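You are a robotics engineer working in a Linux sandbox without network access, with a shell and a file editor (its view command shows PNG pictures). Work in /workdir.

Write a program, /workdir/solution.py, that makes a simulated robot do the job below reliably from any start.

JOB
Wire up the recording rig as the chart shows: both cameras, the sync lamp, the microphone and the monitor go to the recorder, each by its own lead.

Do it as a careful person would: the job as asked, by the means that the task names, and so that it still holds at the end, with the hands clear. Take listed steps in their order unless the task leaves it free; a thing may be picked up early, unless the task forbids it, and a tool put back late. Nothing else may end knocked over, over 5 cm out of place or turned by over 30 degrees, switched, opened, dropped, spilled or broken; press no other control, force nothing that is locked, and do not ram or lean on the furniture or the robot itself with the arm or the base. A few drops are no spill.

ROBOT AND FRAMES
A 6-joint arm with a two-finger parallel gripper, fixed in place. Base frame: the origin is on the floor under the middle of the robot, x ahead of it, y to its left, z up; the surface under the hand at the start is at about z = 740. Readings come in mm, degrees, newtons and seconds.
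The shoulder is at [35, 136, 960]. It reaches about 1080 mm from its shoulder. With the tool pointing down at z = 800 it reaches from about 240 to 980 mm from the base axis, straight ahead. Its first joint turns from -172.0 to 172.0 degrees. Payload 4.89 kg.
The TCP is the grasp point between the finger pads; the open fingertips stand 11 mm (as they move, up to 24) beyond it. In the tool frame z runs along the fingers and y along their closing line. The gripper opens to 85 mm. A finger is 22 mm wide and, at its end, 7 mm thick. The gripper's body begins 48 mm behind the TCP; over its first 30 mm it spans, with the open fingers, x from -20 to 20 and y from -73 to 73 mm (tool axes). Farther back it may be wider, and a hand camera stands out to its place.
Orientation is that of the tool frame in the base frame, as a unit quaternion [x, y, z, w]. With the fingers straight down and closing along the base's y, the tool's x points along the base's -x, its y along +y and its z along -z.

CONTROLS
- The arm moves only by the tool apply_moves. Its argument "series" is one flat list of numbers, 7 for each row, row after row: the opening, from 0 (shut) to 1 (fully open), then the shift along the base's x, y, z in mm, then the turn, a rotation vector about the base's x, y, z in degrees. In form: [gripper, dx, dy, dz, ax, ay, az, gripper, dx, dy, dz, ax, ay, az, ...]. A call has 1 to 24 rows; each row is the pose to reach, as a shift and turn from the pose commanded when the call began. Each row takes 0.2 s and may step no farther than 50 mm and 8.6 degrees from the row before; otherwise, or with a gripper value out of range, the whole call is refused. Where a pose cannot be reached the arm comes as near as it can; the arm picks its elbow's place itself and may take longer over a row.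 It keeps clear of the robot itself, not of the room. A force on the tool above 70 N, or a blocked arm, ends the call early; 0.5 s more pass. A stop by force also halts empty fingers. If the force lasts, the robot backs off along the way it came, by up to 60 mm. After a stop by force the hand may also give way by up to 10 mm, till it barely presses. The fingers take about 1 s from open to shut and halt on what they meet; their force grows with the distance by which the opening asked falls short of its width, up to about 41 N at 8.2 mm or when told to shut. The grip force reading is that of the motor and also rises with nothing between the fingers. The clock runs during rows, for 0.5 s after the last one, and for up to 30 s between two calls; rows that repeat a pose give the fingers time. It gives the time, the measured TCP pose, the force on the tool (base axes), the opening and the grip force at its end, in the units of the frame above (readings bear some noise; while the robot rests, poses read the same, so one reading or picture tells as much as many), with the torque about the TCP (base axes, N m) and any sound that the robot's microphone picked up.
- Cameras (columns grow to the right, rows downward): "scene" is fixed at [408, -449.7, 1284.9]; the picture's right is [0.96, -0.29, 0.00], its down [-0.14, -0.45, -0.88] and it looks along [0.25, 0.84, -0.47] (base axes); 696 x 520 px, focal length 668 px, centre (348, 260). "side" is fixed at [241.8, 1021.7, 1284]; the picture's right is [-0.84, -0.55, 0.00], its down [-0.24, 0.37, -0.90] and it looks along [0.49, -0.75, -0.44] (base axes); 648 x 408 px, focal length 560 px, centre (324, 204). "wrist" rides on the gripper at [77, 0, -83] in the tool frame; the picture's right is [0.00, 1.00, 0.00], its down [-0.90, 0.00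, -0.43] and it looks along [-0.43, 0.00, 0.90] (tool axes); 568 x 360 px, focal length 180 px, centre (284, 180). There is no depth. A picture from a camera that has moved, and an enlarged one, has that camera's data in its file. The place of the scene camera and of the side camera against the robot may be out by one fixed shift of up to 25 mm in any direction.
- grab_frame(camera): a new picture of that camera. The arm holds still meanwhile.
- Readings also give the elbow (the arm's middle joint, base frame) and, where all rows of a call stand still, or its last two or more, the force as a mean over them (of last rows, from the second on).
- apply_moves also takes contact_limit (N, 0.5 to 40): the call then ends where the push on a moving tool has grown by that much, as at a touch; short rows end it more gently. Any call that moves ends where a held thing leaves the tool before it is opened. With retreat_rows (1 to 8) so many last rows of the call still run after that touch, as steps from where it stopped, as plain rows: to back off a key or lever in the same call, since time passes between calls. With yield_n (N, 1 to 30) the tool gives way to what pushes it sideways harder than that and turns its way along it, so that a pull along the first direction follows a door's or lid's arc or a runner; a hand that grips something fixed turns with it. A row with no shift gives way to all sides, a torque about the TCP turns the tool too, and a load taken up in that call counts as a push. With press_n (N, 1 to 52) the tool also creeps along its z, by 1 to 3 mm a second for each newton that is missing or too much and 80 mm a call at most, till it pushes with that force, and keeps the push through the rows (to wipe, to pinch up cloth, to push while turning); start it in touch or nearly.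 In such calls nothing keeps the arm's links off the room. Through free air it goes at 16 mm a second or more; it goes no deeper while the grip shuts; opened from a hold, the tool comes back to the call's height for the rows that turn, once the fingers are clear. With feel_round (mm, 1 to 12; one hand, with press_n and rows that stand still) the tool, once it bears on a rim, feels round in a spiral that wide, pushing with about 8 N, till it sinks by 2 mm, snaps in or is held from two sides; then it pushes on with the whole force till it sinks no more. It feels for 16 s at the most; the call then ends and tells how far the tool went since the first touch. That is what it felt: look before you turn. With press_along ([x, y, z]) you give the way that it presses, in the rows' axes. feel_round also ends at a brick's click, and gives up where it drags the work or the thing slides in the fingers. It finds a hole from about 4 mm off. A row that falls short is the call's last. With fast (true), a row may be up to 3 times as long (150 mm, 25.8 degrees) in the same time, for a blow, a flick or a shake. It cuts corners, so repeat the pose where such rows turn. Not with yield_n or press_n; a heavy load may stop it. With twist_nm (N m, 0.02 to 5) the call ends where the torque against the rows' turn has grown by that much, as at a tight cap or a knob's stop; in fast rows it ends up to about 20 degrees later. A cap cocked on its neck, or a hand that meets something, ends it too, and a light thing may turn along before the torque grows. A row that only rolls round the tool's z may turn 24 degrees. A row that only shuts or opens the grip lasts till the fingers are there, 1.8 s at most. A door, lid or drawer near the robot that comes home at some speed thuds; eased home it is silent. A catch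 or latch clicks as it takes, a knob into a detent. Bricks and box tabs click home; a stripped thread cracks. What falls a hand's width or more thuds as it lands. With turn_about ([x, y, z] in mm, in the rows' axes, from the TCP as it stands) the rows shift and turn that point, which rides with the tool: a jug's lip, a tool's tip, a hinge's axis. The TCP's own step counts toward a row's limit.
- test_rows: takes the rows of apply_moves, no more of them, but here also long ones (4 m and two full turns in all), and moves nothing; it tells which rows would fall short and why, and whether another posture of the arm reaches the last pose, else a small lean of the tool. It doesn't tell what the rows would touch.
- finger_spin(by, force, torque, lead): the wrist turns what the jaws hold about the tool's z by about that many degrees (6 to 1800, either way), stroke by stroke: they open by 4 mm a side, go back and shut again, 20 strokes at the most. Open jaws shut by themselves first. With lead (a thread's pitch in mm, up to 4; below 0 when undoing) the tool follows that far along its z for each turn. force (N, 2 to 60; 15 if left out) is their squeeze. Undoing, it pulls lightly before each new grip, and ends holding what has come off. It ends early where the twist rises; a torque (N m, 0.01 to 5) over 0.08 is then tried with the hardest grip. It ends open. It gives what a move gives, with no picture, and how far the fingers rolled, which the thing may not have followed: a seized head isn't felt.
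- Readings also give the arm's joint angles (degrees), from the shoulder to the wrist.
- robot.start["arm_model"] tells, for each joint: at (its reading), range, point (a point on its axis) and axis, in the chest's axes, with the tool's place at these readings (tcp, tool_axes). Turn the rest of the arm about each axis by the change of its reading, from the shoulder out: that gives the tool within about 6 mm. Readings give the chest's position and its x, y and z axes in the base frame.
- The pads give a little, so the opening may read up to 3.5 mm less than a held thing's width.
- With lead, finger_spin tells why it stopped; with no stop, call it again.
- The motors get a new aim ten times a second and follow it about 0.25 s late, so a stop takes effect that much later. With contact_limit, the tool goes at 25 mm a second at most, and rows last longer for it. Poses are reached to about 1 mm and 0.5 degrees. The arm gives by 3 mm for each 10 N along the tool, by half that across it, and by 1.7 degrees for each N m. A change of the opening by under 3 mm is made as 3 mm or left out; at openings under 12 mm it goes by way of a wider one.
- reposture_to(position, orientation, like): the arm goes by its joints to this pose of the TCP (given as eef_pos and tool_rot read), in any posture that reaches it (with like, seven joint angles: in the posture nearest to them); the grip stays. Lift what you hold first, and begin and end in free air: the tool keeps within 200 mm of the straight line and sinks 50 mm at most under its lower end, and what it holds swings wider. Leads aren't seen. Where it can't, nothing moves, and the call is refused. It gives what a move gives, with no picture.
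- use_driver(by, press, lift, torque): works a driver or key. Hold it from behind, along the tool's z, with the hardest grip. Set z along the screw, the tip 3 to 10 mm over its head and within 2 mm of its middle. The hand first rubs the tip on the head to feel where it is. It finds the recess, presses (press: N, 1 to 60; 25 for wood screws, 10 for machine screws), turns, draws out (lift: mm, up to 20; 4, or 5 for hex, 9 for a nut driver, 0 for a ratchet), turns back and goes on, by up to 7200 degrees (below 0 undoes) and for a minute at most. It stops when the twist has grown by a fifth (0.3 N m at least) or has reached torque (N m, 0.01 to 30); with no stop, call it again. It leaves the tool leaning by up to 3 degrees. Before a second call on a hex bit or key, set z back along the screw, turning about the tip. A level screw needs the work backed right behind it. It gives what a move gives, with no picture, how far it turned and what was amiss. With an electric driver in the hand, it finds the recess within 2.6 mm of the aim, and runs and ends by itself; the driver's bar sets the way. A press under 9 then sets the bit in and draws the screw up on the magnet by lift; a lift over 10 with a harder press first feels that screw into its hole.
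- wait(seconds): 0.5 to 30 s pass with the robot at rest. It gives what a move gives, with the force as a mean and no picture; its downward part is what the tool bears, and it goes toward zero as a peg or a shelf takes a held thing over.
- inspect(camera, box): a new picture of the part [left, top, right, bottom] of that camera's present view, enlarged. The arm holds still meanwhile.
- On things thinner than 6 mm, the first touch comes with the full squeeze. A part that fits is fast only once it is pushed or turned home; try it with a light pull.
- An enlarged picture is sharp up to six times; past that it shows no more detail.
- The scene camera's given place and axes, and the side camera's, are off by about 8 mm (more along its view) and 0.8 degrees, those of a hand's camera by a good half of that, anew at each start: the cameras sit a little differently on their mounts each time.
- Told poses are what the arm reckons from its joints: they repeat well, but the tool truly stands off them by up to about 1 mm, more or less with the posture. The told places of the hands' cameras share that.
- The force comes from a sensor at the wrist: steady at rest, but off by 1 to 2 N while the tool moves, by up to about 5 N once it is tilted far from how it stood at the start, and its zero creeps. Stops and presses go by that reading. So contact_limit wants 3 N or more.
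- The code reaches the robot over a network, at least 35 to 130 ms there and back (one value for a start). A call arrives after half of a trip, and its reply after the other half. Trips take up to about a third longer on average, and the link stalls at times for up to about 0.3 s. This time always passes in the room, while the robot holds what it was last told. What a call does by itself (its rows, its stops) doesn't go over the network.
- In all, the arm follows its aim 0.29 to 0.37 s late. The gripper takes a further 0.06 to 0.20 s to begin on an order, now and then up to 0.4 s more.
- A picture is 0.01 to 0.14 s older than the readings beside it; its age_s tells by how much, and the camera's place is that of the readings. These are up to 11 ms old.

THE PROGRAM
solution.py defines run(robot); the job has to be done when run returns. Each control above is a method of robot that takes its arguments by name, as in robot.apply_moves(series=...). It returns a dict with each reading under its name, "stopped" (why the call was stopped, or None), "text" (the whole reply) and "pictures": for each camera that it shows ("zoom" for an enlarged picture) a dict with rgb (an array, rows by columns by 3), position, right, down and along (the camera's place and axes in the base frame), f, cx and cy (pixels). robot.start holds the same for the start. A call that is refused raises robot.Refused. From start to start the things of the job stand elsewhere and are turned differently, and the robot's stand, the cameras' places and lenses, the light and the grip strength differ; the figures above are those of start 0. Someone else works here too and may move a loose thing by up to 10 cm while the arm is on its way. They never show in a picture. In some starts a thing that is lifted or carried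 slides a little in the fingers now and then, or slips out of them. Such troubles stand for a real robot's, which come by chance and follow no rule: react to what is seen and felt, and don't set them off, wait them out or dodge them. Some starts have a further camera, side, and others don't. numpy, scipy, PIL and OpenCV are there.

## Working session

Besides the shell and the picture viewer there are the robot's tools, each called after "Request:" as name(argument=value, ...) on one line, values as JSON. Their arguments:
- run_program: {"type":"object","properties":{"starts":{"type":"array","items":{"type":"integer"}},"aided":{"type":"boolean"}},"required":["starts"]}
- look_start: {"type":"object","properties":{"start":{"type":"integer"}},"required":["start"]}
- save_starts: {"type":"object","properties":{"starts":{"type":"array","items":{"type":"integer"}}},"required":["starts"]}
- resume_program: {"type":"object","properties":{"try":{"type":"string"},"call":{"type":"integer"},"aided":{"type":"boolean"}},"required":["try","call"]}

Start 0 reads:
t: 0.0
eef_pos: [515.4, 220.2, 1014.5]
tool_rot: [0.0, 1.0, 0.0, 0.0]
force: [0.0, 0.0, 0.0]
torque: [0.0, 0.0, 0.0]
grip_width: 85.1
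grasp_force: 0.0
joint angles: [10.4, 2.3, 0.0, 106.7, 109.0, 90.0, 10.4]
elbow: [76.1, 9.9, 1384.9]
chest position: [0.1, -0.2, 960.2]
chest axes: [[1.0, 0.0, 0.0], [0.0, 1.0, 0.0], [0.0, 0.0, 1.0]]
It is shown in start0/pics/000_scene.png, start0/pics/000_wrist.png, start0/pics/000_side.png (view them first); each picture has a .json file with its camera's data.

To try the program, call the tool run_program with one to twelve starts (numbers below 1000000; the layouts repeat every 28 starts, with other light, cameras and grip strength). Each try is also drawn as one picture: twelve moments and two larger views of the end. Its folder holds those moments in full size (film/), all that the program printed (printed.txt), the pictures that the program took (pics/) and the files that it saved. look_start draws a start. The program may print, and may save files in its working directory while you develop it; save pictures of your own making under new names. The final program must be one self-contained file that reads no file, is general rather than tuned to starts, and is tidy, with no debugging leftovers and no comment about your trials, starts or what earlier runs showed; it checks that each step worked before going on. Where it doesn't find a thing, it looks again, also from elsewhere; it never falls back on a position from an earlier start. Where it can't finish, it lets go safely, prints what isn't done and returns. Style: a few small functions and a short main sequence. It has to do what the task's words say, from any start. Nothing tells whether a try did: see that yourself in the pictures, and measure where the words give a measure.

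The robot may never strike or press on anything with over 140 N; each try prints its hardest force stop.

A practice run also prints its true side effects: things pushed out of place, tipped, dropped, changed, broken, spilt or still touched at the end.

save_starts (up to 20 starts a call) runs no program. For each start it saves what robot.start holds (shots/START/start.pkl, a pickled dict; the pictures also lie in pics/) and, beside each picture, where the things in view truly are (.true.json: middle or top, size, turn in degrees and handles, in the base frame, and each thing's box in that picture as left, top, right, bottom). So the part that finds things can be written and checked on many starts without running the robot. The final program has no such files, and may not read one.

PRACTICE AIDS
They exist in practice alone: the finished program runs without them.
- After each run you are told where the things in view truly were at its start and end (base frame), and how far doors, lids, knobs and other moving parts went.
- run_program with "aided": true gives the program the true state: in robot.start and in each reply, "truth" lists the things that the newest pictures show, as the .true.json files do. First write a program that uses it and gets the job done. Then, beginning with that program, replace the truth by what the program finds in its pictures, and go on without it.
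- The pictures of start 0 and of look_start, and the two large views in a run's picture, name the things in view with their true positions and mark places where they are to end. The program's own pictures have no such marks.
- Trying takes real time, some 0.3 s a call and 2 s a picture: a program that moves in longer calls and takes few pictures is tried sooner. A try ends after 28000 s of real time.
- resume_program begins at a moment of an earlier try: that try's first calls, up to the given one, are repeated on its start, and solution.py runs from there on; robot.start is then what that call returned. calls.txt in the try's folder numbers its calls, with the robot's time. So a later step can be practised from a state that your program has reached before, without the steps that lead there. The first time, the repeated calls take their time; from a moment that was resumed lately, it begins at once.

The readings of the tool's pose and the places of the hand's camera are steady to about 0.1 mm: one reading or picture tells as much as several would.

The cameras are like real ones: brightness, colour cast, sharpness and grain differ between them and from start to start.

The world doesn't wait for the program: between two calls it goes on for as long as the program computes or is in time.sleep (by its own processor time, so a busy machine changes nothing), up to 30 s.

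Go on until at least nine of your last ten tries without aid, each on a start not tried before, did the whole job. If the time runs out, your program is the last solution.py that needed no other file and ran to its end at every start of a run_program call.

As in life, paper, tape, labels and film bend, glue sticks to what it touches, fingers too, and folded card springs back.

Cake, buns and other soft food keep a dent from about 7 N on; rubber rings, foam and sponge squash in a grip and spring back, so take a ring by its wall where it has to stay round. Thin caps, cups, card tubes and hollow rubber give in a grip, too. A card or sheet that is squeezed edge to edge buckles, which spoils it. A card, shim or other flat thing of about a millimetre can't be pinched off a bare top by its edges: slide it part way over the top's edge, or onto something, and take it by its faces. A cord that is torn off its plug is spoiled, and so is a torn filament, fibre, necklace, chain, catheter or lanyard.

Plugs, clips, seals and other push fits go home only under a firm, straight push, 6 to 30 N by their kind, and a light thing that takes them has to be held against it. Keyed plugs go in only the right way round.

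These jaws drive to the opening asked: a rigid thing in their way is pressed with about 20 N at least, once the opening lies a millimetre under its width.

```bash
cd /workdir; ls -laR . | head -50; cat start0/pics/*.json; nproc; free -g; python3 -c "import sys; print(sys.version)"; pip list 2>/dev/null
```

```text
.:
total 16
drwxr-xr-x  4 agent agent 4096 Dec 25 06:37 .
drwxr-xr-x 22 root  root  4096 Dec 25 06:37 ..
drwxr-xr-x  2 agent agent 4096 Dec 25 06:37 pics
drwxr-xr-x  3 agent agent 4096 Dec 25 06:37 start0

./pics:
total 8
drwxr-xr-x 2 agent agent 4096 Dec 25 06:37 .
drwxr-xr-x 4 agent agent 4096 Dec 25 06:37 ..

./start0:
total 12
drwxr-xr-x 3 agent agent 4096 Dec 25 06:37 .
drwxr-xr-x 4 agent agent 4096 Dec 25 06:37 ..
drwxr-xr-x 2 agent agent 4096 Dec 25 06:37 pics

./start0/pics:
total 1220
drwxr-xr-x 2 agent agent   4096 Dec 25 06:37 .
drwxr-xr-x 3 agent agent   4096 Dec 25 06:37 ..
-rw-r--r-- 1 agent agent    197 Jan  1  1970 000_scene.json
-rw-r--r-- 1 agent agent 477399 Jan  1  1970 000_scene.png
-rw-r--r-- 1 agent agent    197 Jan  1  1970 000_side.json
-rw-r--r-- 1 agent agent 477097 Jan  1  1970 000_side.png
-rw-r--r-- 1 agent agent    193 Jan  1  1970 000_wrist.json
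-rw-r--r-- 1 agent agent 269234 Jan  1  1970 000_wrist.png
{"position": [408.0, -449.7, 1284.9], "right": [0.9574, -0.2889, 0.0], "down": [-0.1368, -0.4534, -0.8807], "along": [0.2544, 0.8432, -0.4736], "f": 668.0, "cx": 348.0, "cy": 260.0, "age_s": 0.107}{"position": [241.8, 1021.7, 1284.0], "right": [-0.8369, -0.5474, 0.0], "down": [-0.2431, 0.3716, -0.896], "along": [0.4904, -0.7498, -0.4441], "f": 560.5, "cx": 324.0, "cy": 204.0, "age_s": 0.106}{"position": [437.5, 219.5, 1097.4], "right": [-0.0005, 1.0, 0.0008], "down": [0.9027, 0.0001, 0.4303], "along": [0.4303, 0.0009, -0.9027], "f": 180.0, "cx": 284.0, "cy": 180.0, "age_s": 0.129}2
               total        used        free      shared  buff/cache   available
Mem:               3           0           3           0           0           3
Swap:              0           0           0
3.13.15 (main, Aug  5 2026, 12:25:43) [GCC 15.3.0]
```

View /workdir/start0/pics/000_scene.png

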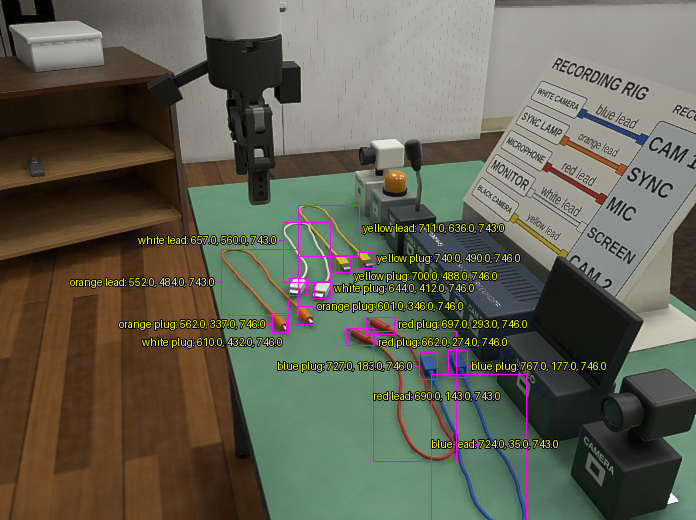

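View /workdir/start0/pics/000_wrist.png

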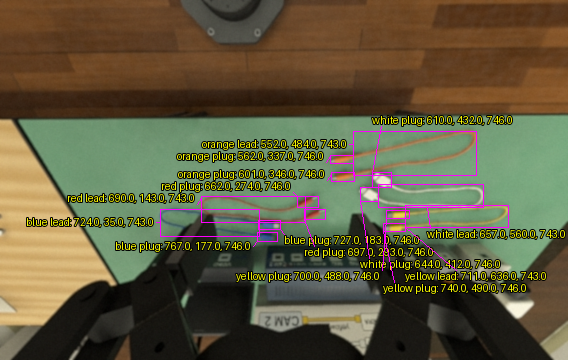

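View /workdir/start0/pics/000_side.png

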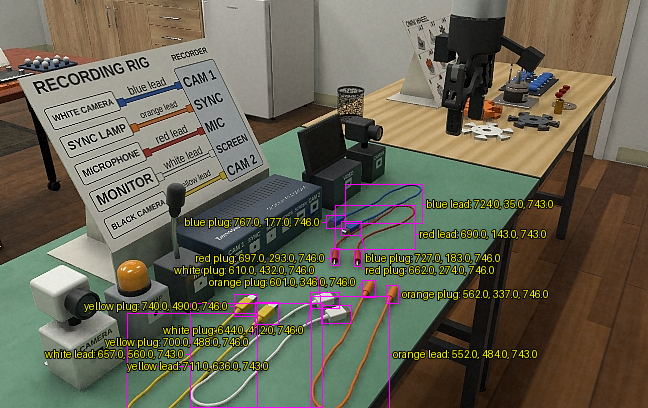

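Request:
save_starts(starts=[0,1,2,3,4,5,6,7,8,9,10,11,12,13])

```text
shots/0: start.pkl, pics/000_scene.true.json, pics/000_wrist.true.json, pics/000_side.true.json
shots/1: start.pkl, pics/000_scene.true.json, pics/000_wrist.true.json, pics/000_side.true.json
shots/2: start.pkl, pics/000_scene.true.json, pics/000_wrist.true.json, pics/000_side.true.json
shots/3: start.pkl, pics/000_scene.true.json, pics/000_wrist.true.json, pics/000_side.true.json
shots/4: start.pkl, pics/000_scene.true.json, pics/000_wrist.true.json, pics/000_side.true.json
shots/5: start.pkl, pics/000_scene.true.json, pics/000_wrist.true.json, pics/000_side.true.json
shots/6: start.pkl, pics/000_scene.true.json, pics/000_wrist.true.json, pics/000_side.true.json
shots/7: start.pkl, pics/000_scene.true.json, pics/000_wrist.true.json, pics/000_side.true.json
shots/8: start.pkl, pics/000_scene.true.json, pics/000_wrist.true.json, pics/000_side.true.json
shots/9: start.pkl, pics/000_scene.true.json, pics/000_wrist.true.json, pics/000_side.true.json
shots/10: start.pkl, pics/000_scene.true.json, pics/000_wrist.true.json, pics/000_side.true.json
shots/11: start.pkl, pics/000_scene.true.json, pics/000_wrist.true.json, pics/000_side.true.json
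shots/12: start.pkl, pics/000_scene.true.json, pics/000_wrist.true.json, pics/000_side.true.json
shots/13: start.pkl, pics/000_scene.true.json, pics/000_wrist.true.json, pics/000_side.true.json
```

Request:
save_starts(starts=[14,15,16,17,18,19,20,21,22,23,24,25,26,27])

```text
shots/14: start.pkl, pics/000_scene.true.json, pics/000_wrist.true.json, pics/000_side.true.json
shots/15: start.pkl, pics/000_scene.true.json, pics/000_wrist.true.json, pics/000_side.true.json
shots/16: start.pkl, pics/000_scene.true.json, pics/000_wrist.true.json, pics/000_side.true.json
shots/17: start.pkl, pics/000_scene.true.json, pics/000_wrist.true.json, pics/000_side.true.json
shots/18: start.pkl, pics/000_scene.true.json, pics/000_wrist.true.json, pics/000_side.true.json
shots/19: start.pkl, pics/000_scene.true.json, pics/000_wrist.true.json, pics/000_side.true.json
shots/20: start.pkl, pics/000_scene.true.json, pics/000_wrist.true.json, pics/000_side.true.json
shots/21: start.pkl, pics/000_scene.true.json, pics/000_wrist.true.json, pics/000_side.true.json
shots/22: start.pkl, pics/000_scene.true.json, pics/000_wrist.true.json, pics/000_side.true.json
shots/23: start.pkl, pics/000_scene.true.json, pics/000_wrist.true.json, pics/000_side.true.json
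shots/24: start.pkl, pics/000_scene.true.json, pics/000_wrist.true.json, pics/000_side.true.json
shots/25: start.pkl, pics/000_scene.true.json, pics/000_wrist.true.json, pics/000_side.true.json
shots/26: start.pkl, pics/000_scene.true.json, pics/000_wrist.true.json, pics/000_side.true.json
shots/27: start.pkl, pics/000_scene.true.json, pics/000_wrist.true.json, pics/000_side.true.json
```

```bash
cd /workdir; ls shots/0 shots/0/pics; cat shots/0/pics/000_scene.true.json; echo; python3 -c "
import pickle
s=pickle.load(open('shots/0/start.pkl','rb'))
for k,v in s.items():
    if k=='pictures':
        for c,p in v.items(): print(c,{a:(b.shape if a=='rgb' else b) for a,b in p.items()})
    else: print(k,':',v)
"; python3 -c "
import numpy, scipy, PIL, cv2; print(numpy.__version__, scipy.__version__, PIL.__version__, cv2.__version__)"; fc-list | head; python3 -c "import matplotlib" ; python3 -c "import torch"; python3 -c "import sklearn"; which gcc g++ cc
```

```text
shots/0:
pics
start.pkl

shots/0/pics:
000_scene.json
000_scene.png
000_scene.true.json
000_side.json
000_side.png
000_side.true.json
000_wrist.json
000_wrist.png
000_wrist.true.json
{"time_s": 0.0, "things": [{"name": "blue lead", "centre": [724.0, 35.0, 743.0], "corners": [[723.0, 160.0, 746.0], [694.0, -70.0, 742.0], [719.0, -74.0, 742.0], [763.0, 154.0, 746.0]], "top_z": 746.0, "box": [431, 374, 526, 520]}, {"name": "blue plug", "centre": [727.0, 183.0, 746.0], "size": [16.0, 13.0, 51.0], "yaw": -9.0, "tilt": 90, "foot_top_z": [740.0, 753.0], "box": [419, 352, 437, 379]}, {"name": "blue plug", "centre": [767.0, 177.0, 746.0], "size": [16.0, 13.0, 51.0], "yaw": -9.0, "tilt": 90, "foot_top_z": [740.0, 753.0], "box": [448, 350, 467, 377]}, {"name": "orange lead", "centre": [552.0, 484.0, 743.0], "corners": [[541.0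, 591.0, 742.0], [512.0, 586.0, 742.0], [557.0, 359.0, 746.0], [597.0, 367.0, 746.0]], "top_z": 746.0, "box": [221, 249, 298, 315]}, {"name": "orange plug", "centre": [562.0, 337.0, 746.0], "size": [13.0, 13.0, 48.0], "yaw": -168.0, "tilt": 90, "foot_top_z": [740.0, 753.0], "box": [272, 313, 288, 332]}, {"name": "orange plug", "centre": [601.0, 346.0, 746.0], "size": [13.0, 13.0, 48.0], "yaw": -168.0, "tilt": 90, "foot_top_z": [740.0, 753.0], "box": [297, 306, 313, 324]}, {"name": "red lead", "centre": [690.0, 143.0, 743.0], "corners": [[674.0, 253.0, 746.0], [661.0, 37.0, 742.0], [693.0, 35.0, 742.0], [709.0, 272.0, 746.0]], "top_z": 746.0, "box": [373, 331, 456, 461]}, {"name": "red plug", "centre": [662.0, 274.0, 746.0], "size": [13.0, 13.0, 52.0], "yaw": 29.0, "tilt": 90, "foot_top_z": [740.0, 753.0], "box": [346, 328, 374, 345]}, {"name": "red plug", "centre": [697.0, 293.0, 746.0], "size": [13.0, 13.0, 52.0], "yaw": 29.0, "tilt": 90, "foot_top_z": [740.0, 753.0], "box": [366, 317, 394, 334]}, {"name": "white lead", "centre": [657.0, 560.0, 743.0], "corners": [[645.0, 665.0, 742.0], [621.0, 450.0, 746.0], [655.0, 430.0, 746.0], [680.0, 666.0, 742.0]], "top_z": 746.0, "box": [283, 222, 330, 282]}, {"name": "white plug", "centre": [610.0, 432.0, 746.0], "size": [20.0, 13.0, 47.0], "yaw": 149.0, "tilt": 90, "foot_top_z": [740.0, 753.0], "box": [289, 278, 306, 295]}, {"name": "white plug", "centre": [644.0, 412.0, 746.0], "size": [20.0, 13.0, 47.0], "yaw": 149.0, "tilt": 90, "foot_top_z": [740.0, 753.0], "box": [314, 281, 330, 298]}, {"name": "yellow lead", "centre": [711.0, 636.0, 743.0], "corners": [[717.0, 744.0, 742.0], [687.0, 742.0, 742.0], [699.0, 511.0, 746.0], [738.0, 514.0, 746.0]], "top_z": 746.0, "box": [298, 205, 359, 256]}, {"name": "yellow plug", "centre":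 [700.0, 488.0, 746.0], "size": [16.0, 13.0, 51.0], "yaw": -177.0, "tilt": 90, "foot_top_z": [740.0, 753.0], "box": [335, 255, 350, 272]}, {"name": "yellow plug", "centre": [740.0, 490.0, 746.0], "size": [16.0, 13.0, 51.0], "yaw": -177.0, "tilt": 90, "foot_top_z": [740.0, 753.0], "box": [357, 252, 373, 268]}]}
stopped : None
text : t: 0.0
eef_pos: [515.4, 220.2, 1014.5]
tool_rot: [0.0, 1.0, 0.0, 0.0]
force: [0.0, 0.0, 0.0]
torque: [0.0, 0.0, 0.0]
grip_width: 85.1
grasp_force: 0.0
joint angles: [10.4, 2.3, 0.0, 106.7, 109.0, 90.0, 10.4]
elbow: [76.1, 9.9, 1384.9]
chest position: [0.1, -0.2, 960.2]
chest axes: [[1.0, 0.0, 0.0], [0.0, 1.0, 0.0], [0.0, 0.0, 1.0]]
t : 0.0
eef_pos : [515.4, 220.2, 1014.5]
tool_rot : [0.0, 1.0, 0.0, 0.0]
force : [0.0, 0.0, 0.0]
torque : [0.0, 0.0, 0.0]
grip_width : 85.1
grasp_force : 0.0
joint angles : [10.4, 2.3, 0.0, 106.7, 109.0, 90.0, 10.4]
elbow : [76.1, 9.9, 1384.9]
chest position : [0.1, -0.2, 960.2]
chest axes : [[1.0, 0.0, 0.0], [0.0, 1.0, 0.0], [0.0, 0.0, 1.0]]
scene {'position': array([ 408. , -449.7, 1284.9]), 'right': array([ 0.9574, -0.2889,  0.    ]), 'down': array([-0.1368, -0.4534, -0.8807]), 'along': array([ 0.2544,  0.8432, -0.4736]), 'f': 668.0, 'cx': 348.0, 'cy': 260.0, 'age_s': 0.107, 'rgb': (520, 696, 3)}
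wrist {'position': array([ 437.5,  219.5, 1097.4]), 'right': array([-5.e-04,  1.e+00,  8.e-04]), 'down': array([9.027e-01, 1.000e-04, 4.303e-01]), 'along': array([ 4.303e-01,  9.000e-04, -9.027e-01]), 'f': 180.0, 'cx': 284.0, 'cy': 180.0, 'age_s': 0.129, 'rgb': (360, 568, 3)}
side {'position': array([ 241.8, 1021.7, 1284. ]), 'right': array([-0.8369, -0.5474,  0.    ]), 'down': array([-0.2431,  0.3716, -0.896 ]), 'along': array([ 0.4904, -0.7498, -0.4441]), 'f': 560.5, 'cx': 324.0, 'cy': 204.0, 'age_s': 0.106, 'rgb': (408, 648, 3)}
arm_model : {'at': [10.44, 2.33, 0.0, 106.72, 109.03, 90.01, 10.43], 'range': [[-170.0, 170.0], [-95.0, 112.0], [0.0, 0.0], [2.0, 164.0], [-66.0, 273.0], [-170.0, 170.0], [-175.0, 175.0]], 'point': [[60.0, 0.0, 0.0], [35.0, 135.7, 0.0], [35.0, 135.7, 0.0], [75.8, 10.0, 424.6], [440.1, 77.2, 296.7], [417.1, 202.1, 296.7], [515.4, 220.2, 196.6]], 'axis': [[0.0, 0.0, 1.0], [-0.1813, 0.9834, 0.0], [0.0, 0.0, 0.0], [-0.1813, 0.9834, 0.0], [0.1813, -0.9834, 0.0], [-0.9834, -0.1813, 0.0004], [-0.0004, -0.0002, -1.0]], 'slides': [False, False, False, False, False, False, False], 'tcp': [515.4, 220.2, 54.6], 'tool_axes': [[-1.0, -0.0002, 0.0004], [-0.0002, 1.0, -0.0002], [-0.0004, -0.0002, -1.0]]}
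2.3.5 1.16.1 12.3.0 4.12.0bash: fc-list: command not found
Traceback (most recent call last):
  File "<string>", line 1, in <module>
    import matplotlib
ModuleNotFoundError: No module named 'matplotlib'
Traceback (most recent call last):
  File "<string>", line 1, in <module>
    import torch
ModuleNotFoundError: No module named 'torch'
Traceback (most recent call last):
  File "<string>", line 1, in <module>
    import sklearn
ModuleNotFoundError: No module named 'sklearn'
which: no gcc in (/usr/local/sbin:/usr/local/bin:/usr/sbin:/usr/bin:/sbin:/bin)
which: no g++ in (/usr/local/sbin:/usr/local/bin:/usr/sbin:/usr/bin:/sbin:/bin)
which: no cc in (/usr/local/sbin:/usr/local/bin:/usr/sbin:/usr/bin:/sbin:/bin)
```

```bash
cd /workdir; mkdir -p v; cat > montage.py <<'E'
import sys, cv2, numpy as np
def montage(ims, cols, out, scale=1.0, labels=None):
    ims=[cv2.resize(i,None,fx=scale,fy=scale,interpolation=cv2.INTER_AREA if scale<1 else cv2.INTER_CUBIC) for i in ims]
    h=max(i.shape[0] for i in ims); w=max(i.shape[1] for i in ims)
    rows=(len(ims)+cols-1)//cols
    M=np.zeros((rows*h,cols*w,3),np.uint8)
    for k,i in enumerate(ims):
        if i.ndim==2: i=np.dstack([i]*3)
        r,c=divmod(k,cols); M[r*h:r*h+i.shape[0],c*w:c*w+i.shape[1]]=i
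        if labels is not None: cv2.putText(M,str(labels[k]),(c*w+4,r*h+16),0,0.55,(0,255,255),2)
    cv2.imwrite(out,M)
if __name__=='__main__':
    out,cols,scale=sys.argv[1],int(sys.argv[2]),float(sys.argv[3])
    fs=sys.argv[4:]
    montage([cv2.imread(f) for f in fs],cols,out,scale,[f[-28:] for f in fs])
E
python3 montage.py v/a.png 3 0.9 shots/{0,1,2,3,4,5}/pics/000_scene.png
python3 montage.py v/b.png 3 0.9 shots/{6,7,8,9,10,11}/pics/000_scene.png
python3 -c "
import pickle
for i in range(28):
    s=pickle.load(open(f'shots/{i}/start.pkl','rb'))
    print(i,s['eef_pos'],s['tool_rot'],s['chest position'],[(c,p['rgb'].shape[:2],p['f'],p['position'].tolist()) for c,p in s['pictures'].items()])
"
```

```text
0 [515.4, 220.2, 1014.5] [0.0, 1.0, 0.0, 0.0] [0.1, -0.2, 960.2] [('scene', (520, 696), 668.0, [408.0, -449.7, 1284.9]), ('wrist', (360, 568), 180.0, [437.5, 219.5, 1097.4]), ('side', (408, 648), 560.5, [241.8, 1021.7, 1284.0])]
1 [338.8, 355.0, 1042.8] [0.001, 1.0, 0.0, 0.0] [-0.1, 0.0, 959.9] [('scene', (520, 696), 678.0, [339.4, -212.6, 1612.0]), ('wrist', (360, 568), 180.0, [262.7, 354.9, 1125.7]), ('side', (408, 648), 560.5, [65.3, 1070.4, 1096.9])]
2 [535.6, 164.2, 1026.9] [0.0, 1.0, 0.002, -0.001] [-0.1, -0.3, 959.9] [('scene', (520, 696), 635.8, [319.4, 985.0, 1519.1]), ('wrist', (360, 568), 180.0, [460.3, 164.0, 1109.9]), ('side', (408, 648), 524.0, [424.5, -455.7, 1201.2])]
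3 [434.0, 284.5, 1079.1] [0.0, 1.0, 0.001, 0.001] [-0.2, 0.1, 960.1] [('scene', (520, 696), 670.6, [297.6, -375.4, 1382.2]), ('wrist', (360, 568), 180.0, [357.7, 285.1, 1161.7]), ('side', (408, 648), 522.7, [518.1, 1163.6, 1153.3])]
4 [556.7, 65.9, 1015.6] [0.0, 1.0, 0.0, 0.0] [-0.0, 0.0, 960.0] [('scene', (520, 696), 678.5, [174.0, 1119.8, 1281.0]), ('wrist', (360, 568), 180.0, [479.5, 67.3, 1098.3]), ('side', (408, 648), 560.5, [-570.0, 1442.6, 1579.9])]
5 [522.5, 83.9, 1097.2] [0.001, 1.0, 0.0, -0.001] [0.0, -0.0, 960.2] [('scene', (520, 696), 685.6, [168.4, 1045.4, 1262.9]), ('wrist', (360, 568), 180.0, [445.5, 85.1, 1180.1]), ('side', (408, 648), 525.2, [276.3, -442.6, 1278.8])]
6 [302.4, 352.4, 1020.9] [0.0, 1.0, -0.001, 0.0] [0.1, 0.2, 960.2] [('scene', (520, 696), 664.6, [275.2, 1063.1, 1397.3]), ('wrist', (360, 568), 180.0, [225.6, 351.3, 1103.8]), ('side', (408, 648), 560.5, [-284.1, 1736.8, 1244.8])]
7 [575.7, 125.3, 1030.6] [0.0, 1.0, -0.001, 0.0] [0.2, -0.1, 960.1] [('scene', (520, 696), 630.3, [316.4, 1158.0, 1379.1]), ('wrist', (360, 568), 180.0, [498.0, 125.4, 1113.3]), ('side', (408, 648), 560.5, [-318.1, 1275.0, 1313.9])]
8 [224.1, 467.9, 1108.6] [0.0, 1.0, 0.0, 0.0] [0.1, 0.2, 959.8] [('scene', (520, 696), 714.3, [269.4, 1026.3, 1281.5]), ('wrist', (360, 568), 180.0, [147.8, 468.7, 1191.2]), ('side', (408, 648), 560.5, [-15.7, 1688.3, 1496.8])]
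9 [61.5, 528.3, 1112.4] [0.0, 1.0, 0.0, 0.0] [0.1, 0.2, 960.0] [('scene', (520, 696), 699.9, [211.3, 1101.0, 1476.3]), ('wrist', (360, 568), 180.0, [-17.2, 527.7, 1193.6]), ('side', (408, 648), 560.5, [53.0, -320.8, 1273.3])]
10 [552.4, 92.3, 1054.8] [0.001, 1.0, 0.0, 0.0] [-0.1, 0.1, 959.9] [('scene', (520, 696), 636.5, [293.0, 1032.9, 1510.1]), ('wrist', (360, 568), 180.0, [475.7, 93.4, 1137.7]), ('side', (408, 648), 560.5, [270.7, -740.5, 1222.1])]
11 [559.1, 38.5, 1032.6] [0.0, 1.0, 0.0, -0.001] [-0.1, -0.1, 960.1] [('scene', (520, 696), 629.6, [269.3, 1132.2, 1396.7]), ('wrist', (360, 568), 180.0, [481.3, 39.1, 1115.6]), ('side', (408, 648), 560.5, [375.8, -412.0, 1183.4])]
12 [542.0, -157.8, 1070.5] [0.001, 1.0, -0.001, 0.001] [0.1, -0.1, 960.0] [('scene', (520, 696), 657.0, [347.5, 1040.6, 1373.4]), ('wrist', (360, 568), 180.0, [465.8, -157.6, 1153.1]), ('side', (408, 648), 560.5, [349.2, -594.5, 1064.7])]
13 [560.8, -8.5, 1081.2] [-0.001, 1.0, 0.0, 0.0] [0.1, 0.1, 960.0] [('scene', (520, 696), 613.0, [344.2, 1082.0, 1416.7]), ('wrist', (360, 568), 180.0, [484.7, -8.1, 1164.1]), ('side', (408, 648), 560.5, [15.8, 1873.6, 1334.5])]
14 [329.7, 414.3, 1040.7] [-0.002, 1.0, -0.001, 0.001] [-0.2, 0.0, 959.9] [('scene', (520, 696), 623.5, [154.3, -385.1, 1173.7]), ('wrist', (360, 568), 180.0, [253.3, 415.5, 1123.6]), ('side', (408, 648), 560.5, [-503.6, 1545.5, 1380.5])]
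15 [593.6, 36.5, 1076.5] [0.0, 1.0, 0.0, 0.001] [-0.1, 0.0, 960.0] [('scene', (520, 696), 624.0, [103.5, 1008.4, 1397.0]), ('wrist', (360, 568), 180.0, [516.9, 37.8, 1159.0]), ('side', (408, 648), 560.5, [-544.0, 1544.9, 1389.1])]
16 [571.7, 25.1, 1116.5] [0.0, 1.0, -0.002, 0.002] [-0.2, 0.1, 959.8] [('scene', (520, 696), 682.5, [113.6, 1198.0, 1252.5]), ('wrist', (360, 568), 180.0, [494.5, 26.3, 1199.2]), ('side', (408, 648), 560.5, [207.5, -348.2, 1252.5])]
17 [599.6, 13.1, 1100.8] [0.0, 1.0, 0.0, 0.0] [-0.0, -0.1, 960.1] [('scene', (520, 696), 661.0, [339.9, 1140.3, 1267.7]), ('wrist', (360, 568), 180.0, [522.1, 12.7, 1183.5]), ('side', (408, 648), 560.5, [133.9, 1800.6, 1557.5])]
18 [523.3, -33.8, 1026.3] [0.0, 1.0, 0.0, 0.0] [0.0, 0.1, 960.0] [('scene', (520, 696), 652.1, [179.5, 1022.7, 1482.5]), ('wrist', (360, 568), 180.0, [445.3, -34.5, 1109.0]), ('side', (408, 648), 560.5, [98.8, -385.7, 1127.4])]
19 [546.0, 29.8, 1074.5] [0.0, 1.0, 0.0, 0.0] [0.1, -0.0, 960.0] [('scene', (520, 696), 714.3, [186.2, 1047.6, 1853.5]), ('wrist', (360, 568), 180.0, [467.9, 29.4, 1157.2]), ('side', (408, 648), 551.6, [174.6, 1081.2, 1165.6])]
20 [549.6, 109.0, 1027.7] [-0.001, 1.0, 0.0, 0.0] [-0.1, -0.1, 960.0] [('scene', (520, 696), 672.6, [75.0, 1110.6, 1154.6]), ('wrist', (360, 568), 180.0, [472.9, 107.9, 1110.7]), ('side', (408, 648), 560.5, [247.8, -442.0, 1153.4])]
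21 [283.7, 436.6, 1068.3] [0.0, 1.0, 0.0, 0.0] [0.0, -0.1, 960.0] [('scene', (520, 696), 655.9, [314.3, -463.1, 1214.8]), ('wrist', (360, 568), 180.0, [205.8, 436.4, 1151.3]), ('side', (408, 648), 560.5, [-97.1, 1698.5, 1459.3])]
22 [523.2, 274.5, 1115.5] [-0.001, 1.0, 0.0, 0.001] [0.2, -0.0, 960.0] [('scene', (520, 696), 690.4, [265.3, 1055.8, 1247.0]), ('wrist', (360, 568), 180.0, [447.0, 275.4, 1198.5]), ('side', (408, 648), 560.5, [-49.1, 1693.6, 1486.1])]
23 [537.7, -158.0, 1097.6] [0.0, 1.0, 0.0, 0.0] [0.1, 0.1, 960.0] [('scene', (520, 696), 658.1, [334.7, 928.0, 1438.2]), ('wrist', (360, 568), 180.0, [461.4, -158.6, 1180.4]), ('side', (408, 648), 560.5, [80.7, -413.2, 1168.1])]
24 [559.7, -1.7, 1045.0] [0.001, 1.0, 0.0, 0.0] [0.1, 0.0, 960.0] [('scene', (520, 696), 714.3, [237.1, 987.4, 1894.3]), ('wrist', (360, 568), 180.0, [484.0, -2.7, 1124.5]), ('side', (408, 648), 545.9, [298.3, 1094.2, 1156.1])]
25 [424.0, 179.8, 1060.3] [0.0, 1.0, 0.0, 0.0] [-0.0, -0.1, 960.0] [('scene', (520, 696), 656.5, [75.1, 945.9, 1356.8]), ('wrist', (360, 568), 180.0, [346.3, 179.2, 1143.1]), ('side', (408, 648), 558.1, [144.5, -348.3, 1177.0])]
26 [556.7, 60.0, 1103.2] [0.0, 1.0, -0.001, 0.0] [0.1, -0.1, 959.8] [('scene', (520, 696), 671.1, [108.4, 1175.3, 1170.5]), ('wrist', (360, 568), 180.0, [478.6, 60.4, 1186.2]), ('side', (408, 648), 560.5, [203.0, -398.2, 1067.0])]
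27 [325.6, 318.3, 1100.8] [0.0, 1.0, 0.0, 0.0] [-0.1, -0.1, 959.8] [('scene', (520, 696), 609.9, [184.5, 999.0, 1383.0]), ('wrist', (360, 568), 180.0, [249.4, 318.2, 1184.0]), ('side', (408, 648), 560.5, [-398.6, 1562.0, 1486.7])]
```

View /workdir/v/a.png

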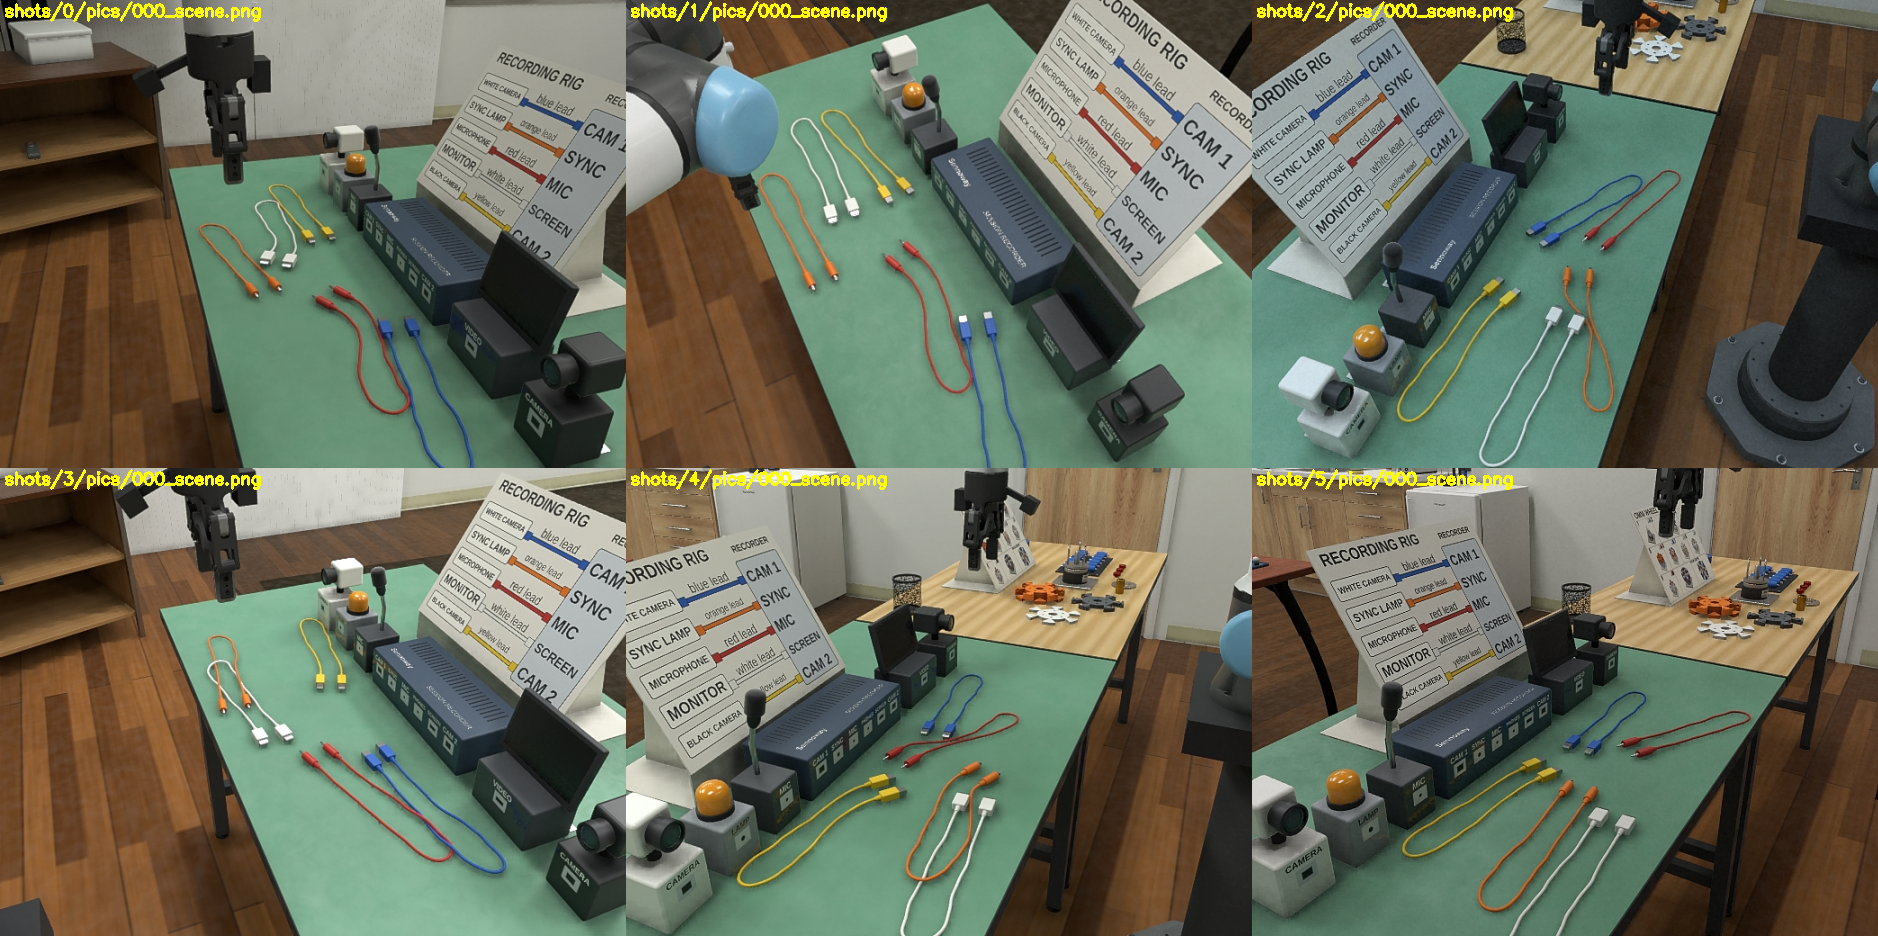

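View /workdir/v/b.png

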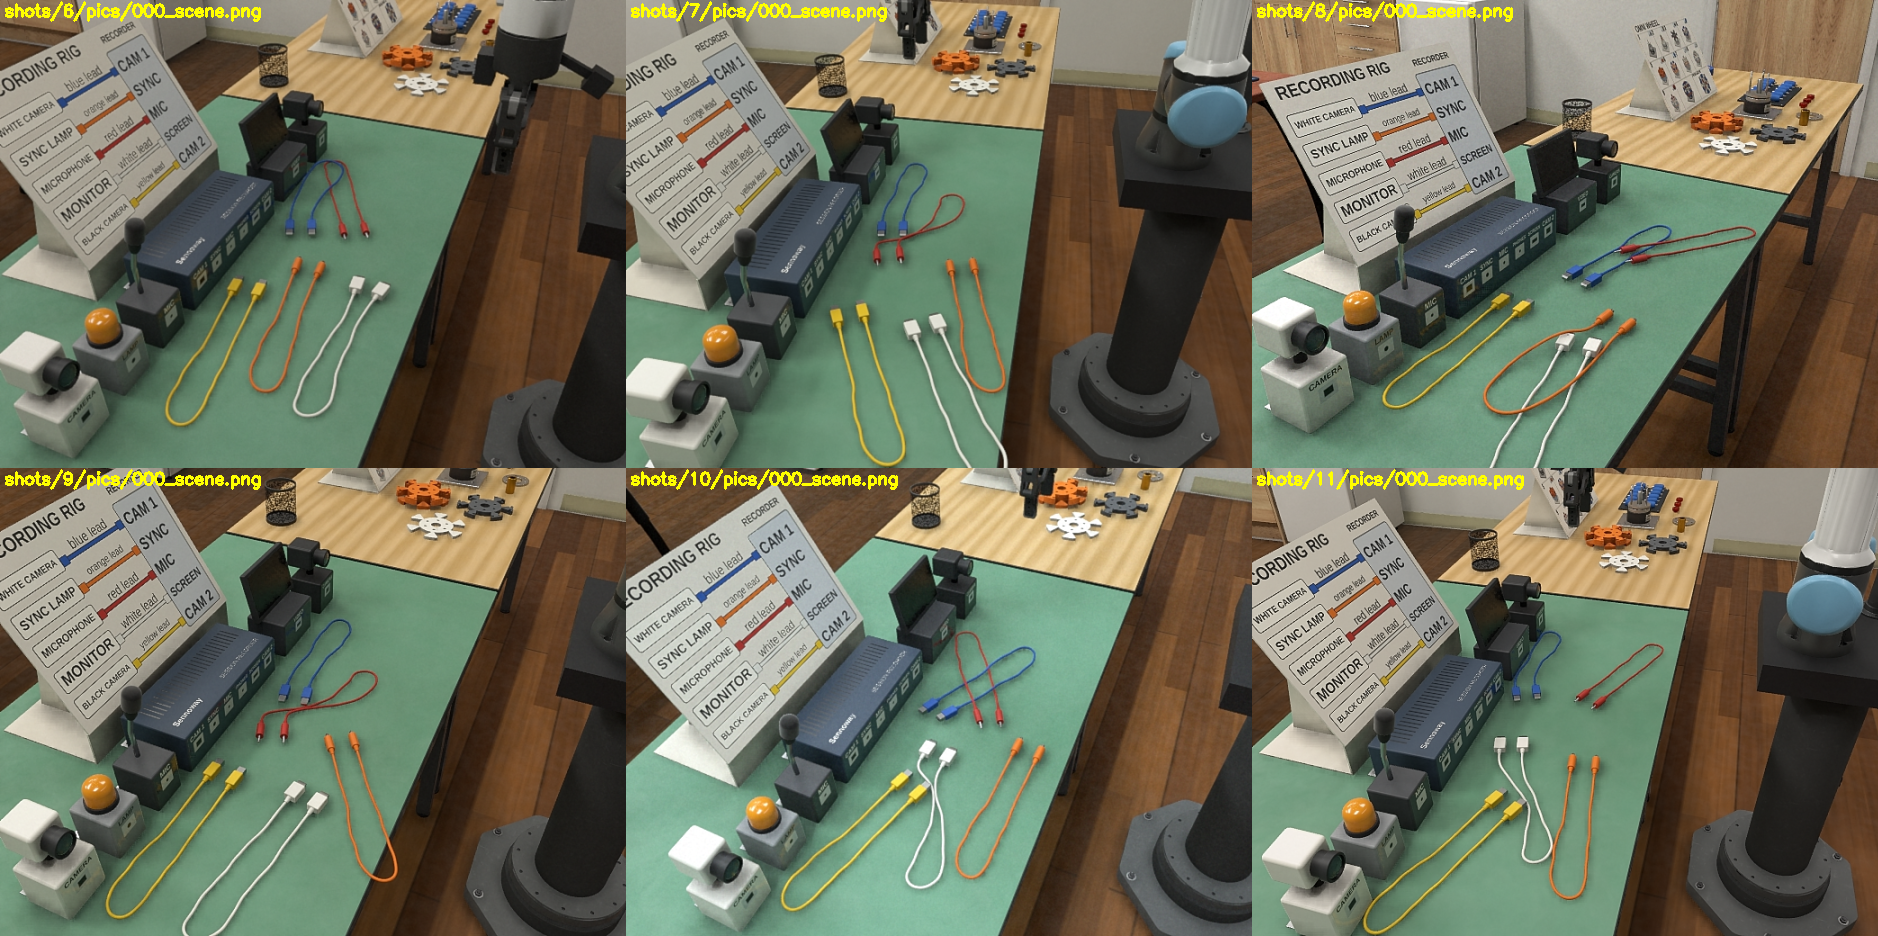

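```bash
cd /workdir; python3 montage.py v/a.png 4 0.7 shots/{12,13,14,15,16,17,18,19,20,21,22,23,24,25,26,27}/pics/000_scene.png
python3 -c "
import json,glob
for i in range(28):
    T={}
    for c in ['scene','side','wrist']:
        for t in json.load(open(f'shots/{i}/pics/000_{c}.true.json'))['things']:
            T[(t['name'],tuple(t['centre']))]=t
    print(i,' '.join(f\"{k[0][0]}({k[1][0]:.0f},{k[1][1]:.0f},{k[1][2]:.0f};{t['yaw']:.0f})\" for k,t in sorted(T.items()) if 'plug' in k[0]), [k[0] for k in T if 'plug' not in k[0] and 'lead' not in k[0]])
"
```

```text
0 b(727,183,746;-9) b(767,177,746;-9) o(562,337,746;-168) o(601,346,746;-168) r(662,274,746;29) r(697,293,746;29) w(610,432,746;149) w(644,412,746;149) y(700,488,746;-177) y(740,490,746;-177) []
1 b(562,170,746;-18) b(600,158,746;-18) o(377,370,746;-178) o(417,372,746;-178) r(514,339,746;18) r(552,351,746;18) w(459,486,746;172) w(499,483,746;175) y(563,482,746;-178) y(603,483,746;-170) []
2 b(598,307,746;-28) b(633,288,746;-28) o(500,369,746;-165) o(539,379,746;-165) r(495,280,746;-20) r(532,266,746;-20) w(488,472,746;176) w(528,470,746;176) y(614,463,746;161) y(652,449,746;161) []
3 b(645,250,746;6) b(675,260,746;4) o(465,484,747;171) o(509,482,747;175) r(555,293,746;16) r(595,300,746;15) w(500,378,746;-177) w(540,372,746;-171) y(656,491,746;156) y(692,475,746;156) []
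4 b(547,240,746;7) b(586,245,746;7) o(429,356,746;158) o(467,341,746;158) r(563,360,746;-14) r(602,351,746;-14) w(408,427,746;-174) w(448,432,746;-174) y(551,457,746;142) y(582,432,746;142) []
5 b(589,222,746;3) b(629,224,746;3) o(525,353,746;-175) o(565,357,746;-175) r(510,194,746;-27) r(546,176,746;-27) w(449,395,746;-176) w(489,398,746;-176) y(609,337,746;160) y(647,323,746;160) []
6 b(616,246,746;22) b(653,261,746;22) o(557,355,746;-175) o(597,359,746;-171) r(523,218,746;29) r(558,237,746;29) w(447,369,746;170) w(487,369,746;-175) y(627,440,746;-173) y(667,444,746;-173) []
7 b(562,305,746;14) b(601,315,746;14) o(416,390,746;-162) o(454,403,746;-162) r(547,385,746;20) r(585,399,746;20) w(448,538,746;-149) w(482,558,746;-149) y(566,536,746;-151) y(601,556,746;-151) ['wiring chart']
8 b(677,218,746;-10) b(716,211,746;-10) o(571,311,746;172) o(611,305,746;172) r(642,114,746;-36) r(674,89,747;-37) w(592,383,746;-170) w(631,390,746;-170) y(730,347,746;178) y(770,346,746;178) []
9 b(564,326,746;14) b(603,335,746;14) o(446,399,746;-145) o(479,422,746;-145) r(558,426,746;22) r(595,441,746;22) w(447,544,746;172) w(486,538,746;172) y(580,552,746;178) y(620,550,746;178) []
10 b(612,350,746;-29) b(652,347,746;-21) o(430,379,746;178) o(470,377,746;178) r(522,324,746;27) r(557,339,747;36) w(570,448,746;177) w(609,446,746;177) y(582,536,746;165) y(620,525,746;165) []
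11 b(588,263,746;24) b(624,280,746;24) o(425,440,746;-171) o(464,446,746;-171) r(459,267,746;-22) r(496,252,746;-22) w(560,424,746;-163) w(598,435,746;-163) y(523,574,746;159) y(560,560,746;159) []
12 b(684,158,746;-2) b(724,156,746;-2) o(470,348,746;-160) o(507,362,746;-160) r(588,339,746;5) r(628,343,746;5) w(557,484,746;162) w(595,471,746;162) y(654,470,746;157) y(691,454,746;157) []
13 b(540,314,746;-8) b(580,308,746;-8) o(364,518,746;-155) o(401,534,746;-156) r(424,349,746;-6) r(464,344,746;-6) w(547,388,746;178) w(587,387,746;177) y(520,531,746;169) y(565,534,746;162) []
14 b(604,196,746;23) b(641,212,746;23) o(525,397,746;155) o(561,380,746;155) r(518,225,746;33) r(552,247,746;33) w(513,539,746;-151) w(548,559,746;-151) y(617,525,746;-168) y(656,533,746;-168) []
15 b(585,189,746;0) b(625,188,746;0) o(375,390,746;-176) o(415,393,746;-176) r(470,211,746;-7) r(510,206,746;-7) w(477,544,746;-167) w(516,553,746;-167) y(513,386,746;176) y(552,383,746;176) []
16 b(576,336,747;-19) b(612,322,746;-19) o(514,456,746;-179) o(554,457,746;-179) r(432,439,746;24) r(468,456,746;24) w(459,572,746;-167) w(498,581,746;-167) y(548,591,746;160) y(586,577,746;160) []
17 b(676,233,746;13) b(715,242,746;13) o(469,507,746;156) o(506,491,746;157) r(550,330,746;19) r(588,343,746;19) w(656,366,746;-175) w(696,368,746;-175) y(660,506,746;-145) y(706,534,747;-145) []
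18 b(632,335,746;3) b(678,338,746;-4) o(472,432,746;168) o(516,440,746;170) r(599,424,746;14) r(634,421,746;10) w(516,561,747;-169) w(555,578,747;-160) y(603,538,746;-150) y(642,541,746;-155) []
19 b(630,144,746;29) b(665,163,746;29) o(469,305,746;168) o(509,297,746;168) r(617,303,746;23) r(654,319,746;23) w(497,389,746;-156) w(534,406,746;-156) y(619,506,746;-152) y(655,524,746;-152) []
20 b(564,241,746;-9) b(603,235,746;-9) o(448,369,746;-161) o(486,382,746;-161) r(470,238,746;-35) r(503,215,746;-35) w(440,529,746;179) w(480,528,746;179) y(541,392,746;169) y(580,384,746;169) []
21 b(642,301,746;-7) b(682,296,746;-7) o(527,298,746;-162) o(566,310,746;-165) r(575,143,746;8) r(615,148,746;8) w(517,403,747;178) w(557,403,746;-179) y(667,494,746;-156) y(703,510,746;-156) []
22 b(736,124,746;-9) b(776,117,746;-9) o(563,291,746;-177) o(603,293,746;-177) r(690,303,746;-9) r(729,297,746;-9) w(602,410,746;179) w(642,410,746;179) y(709,375,746;-176) y(749,378,746;-176) []
23 b(713,158,746;-24) b(750,142,746;-24) o(638,266,746;157) o(675,250,746;157) r(724,257,746;-12) r(763,248,746;-12) w(610,410,746;-171) w(649,417,746;-171) y(701,468,746;142) y(733,444,746;142) []
24 b(581,122,746;11) b(621,129,746;11) o(494,288,746;-154) o(527,311,746;-150) r(452,167,746;-21) r(490,153,746;-21) w(396,322,746;-167) w(423,314,746;-175) y(537,413,746;173) y(577,408,746;173) []
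25 b(619,330,746;-19) b(657,317,746;-19) o(509,389,746;169) o(549,384,746;168) r(686,186,746;-2) r(726,185,746;-2) w(559,549,746;164) w(598,536,746;162) y(613,446,746;146) y(646,424,746;146) []
26 b(565,259,747;-13) b(601,263,746;-5) o(484,391,746;-168) o(523,399,746;-168) r(477,260,746;11) r(515,267,746;11) w(408,470,746;-162) w(446,483,746;-162) y(576,427,746;-177) y(616,429,746;-177) []
27 b(576,221,746;13) b(615,229,746;13) o(369,429,747;-143) o(402,454,746;-144) r(434,304,746;-23) r(471,288,746;-23) w(558,311,746;-148) w(591,332,746;-148) y(569,446,746;149) y(603,425,746;149) []
```

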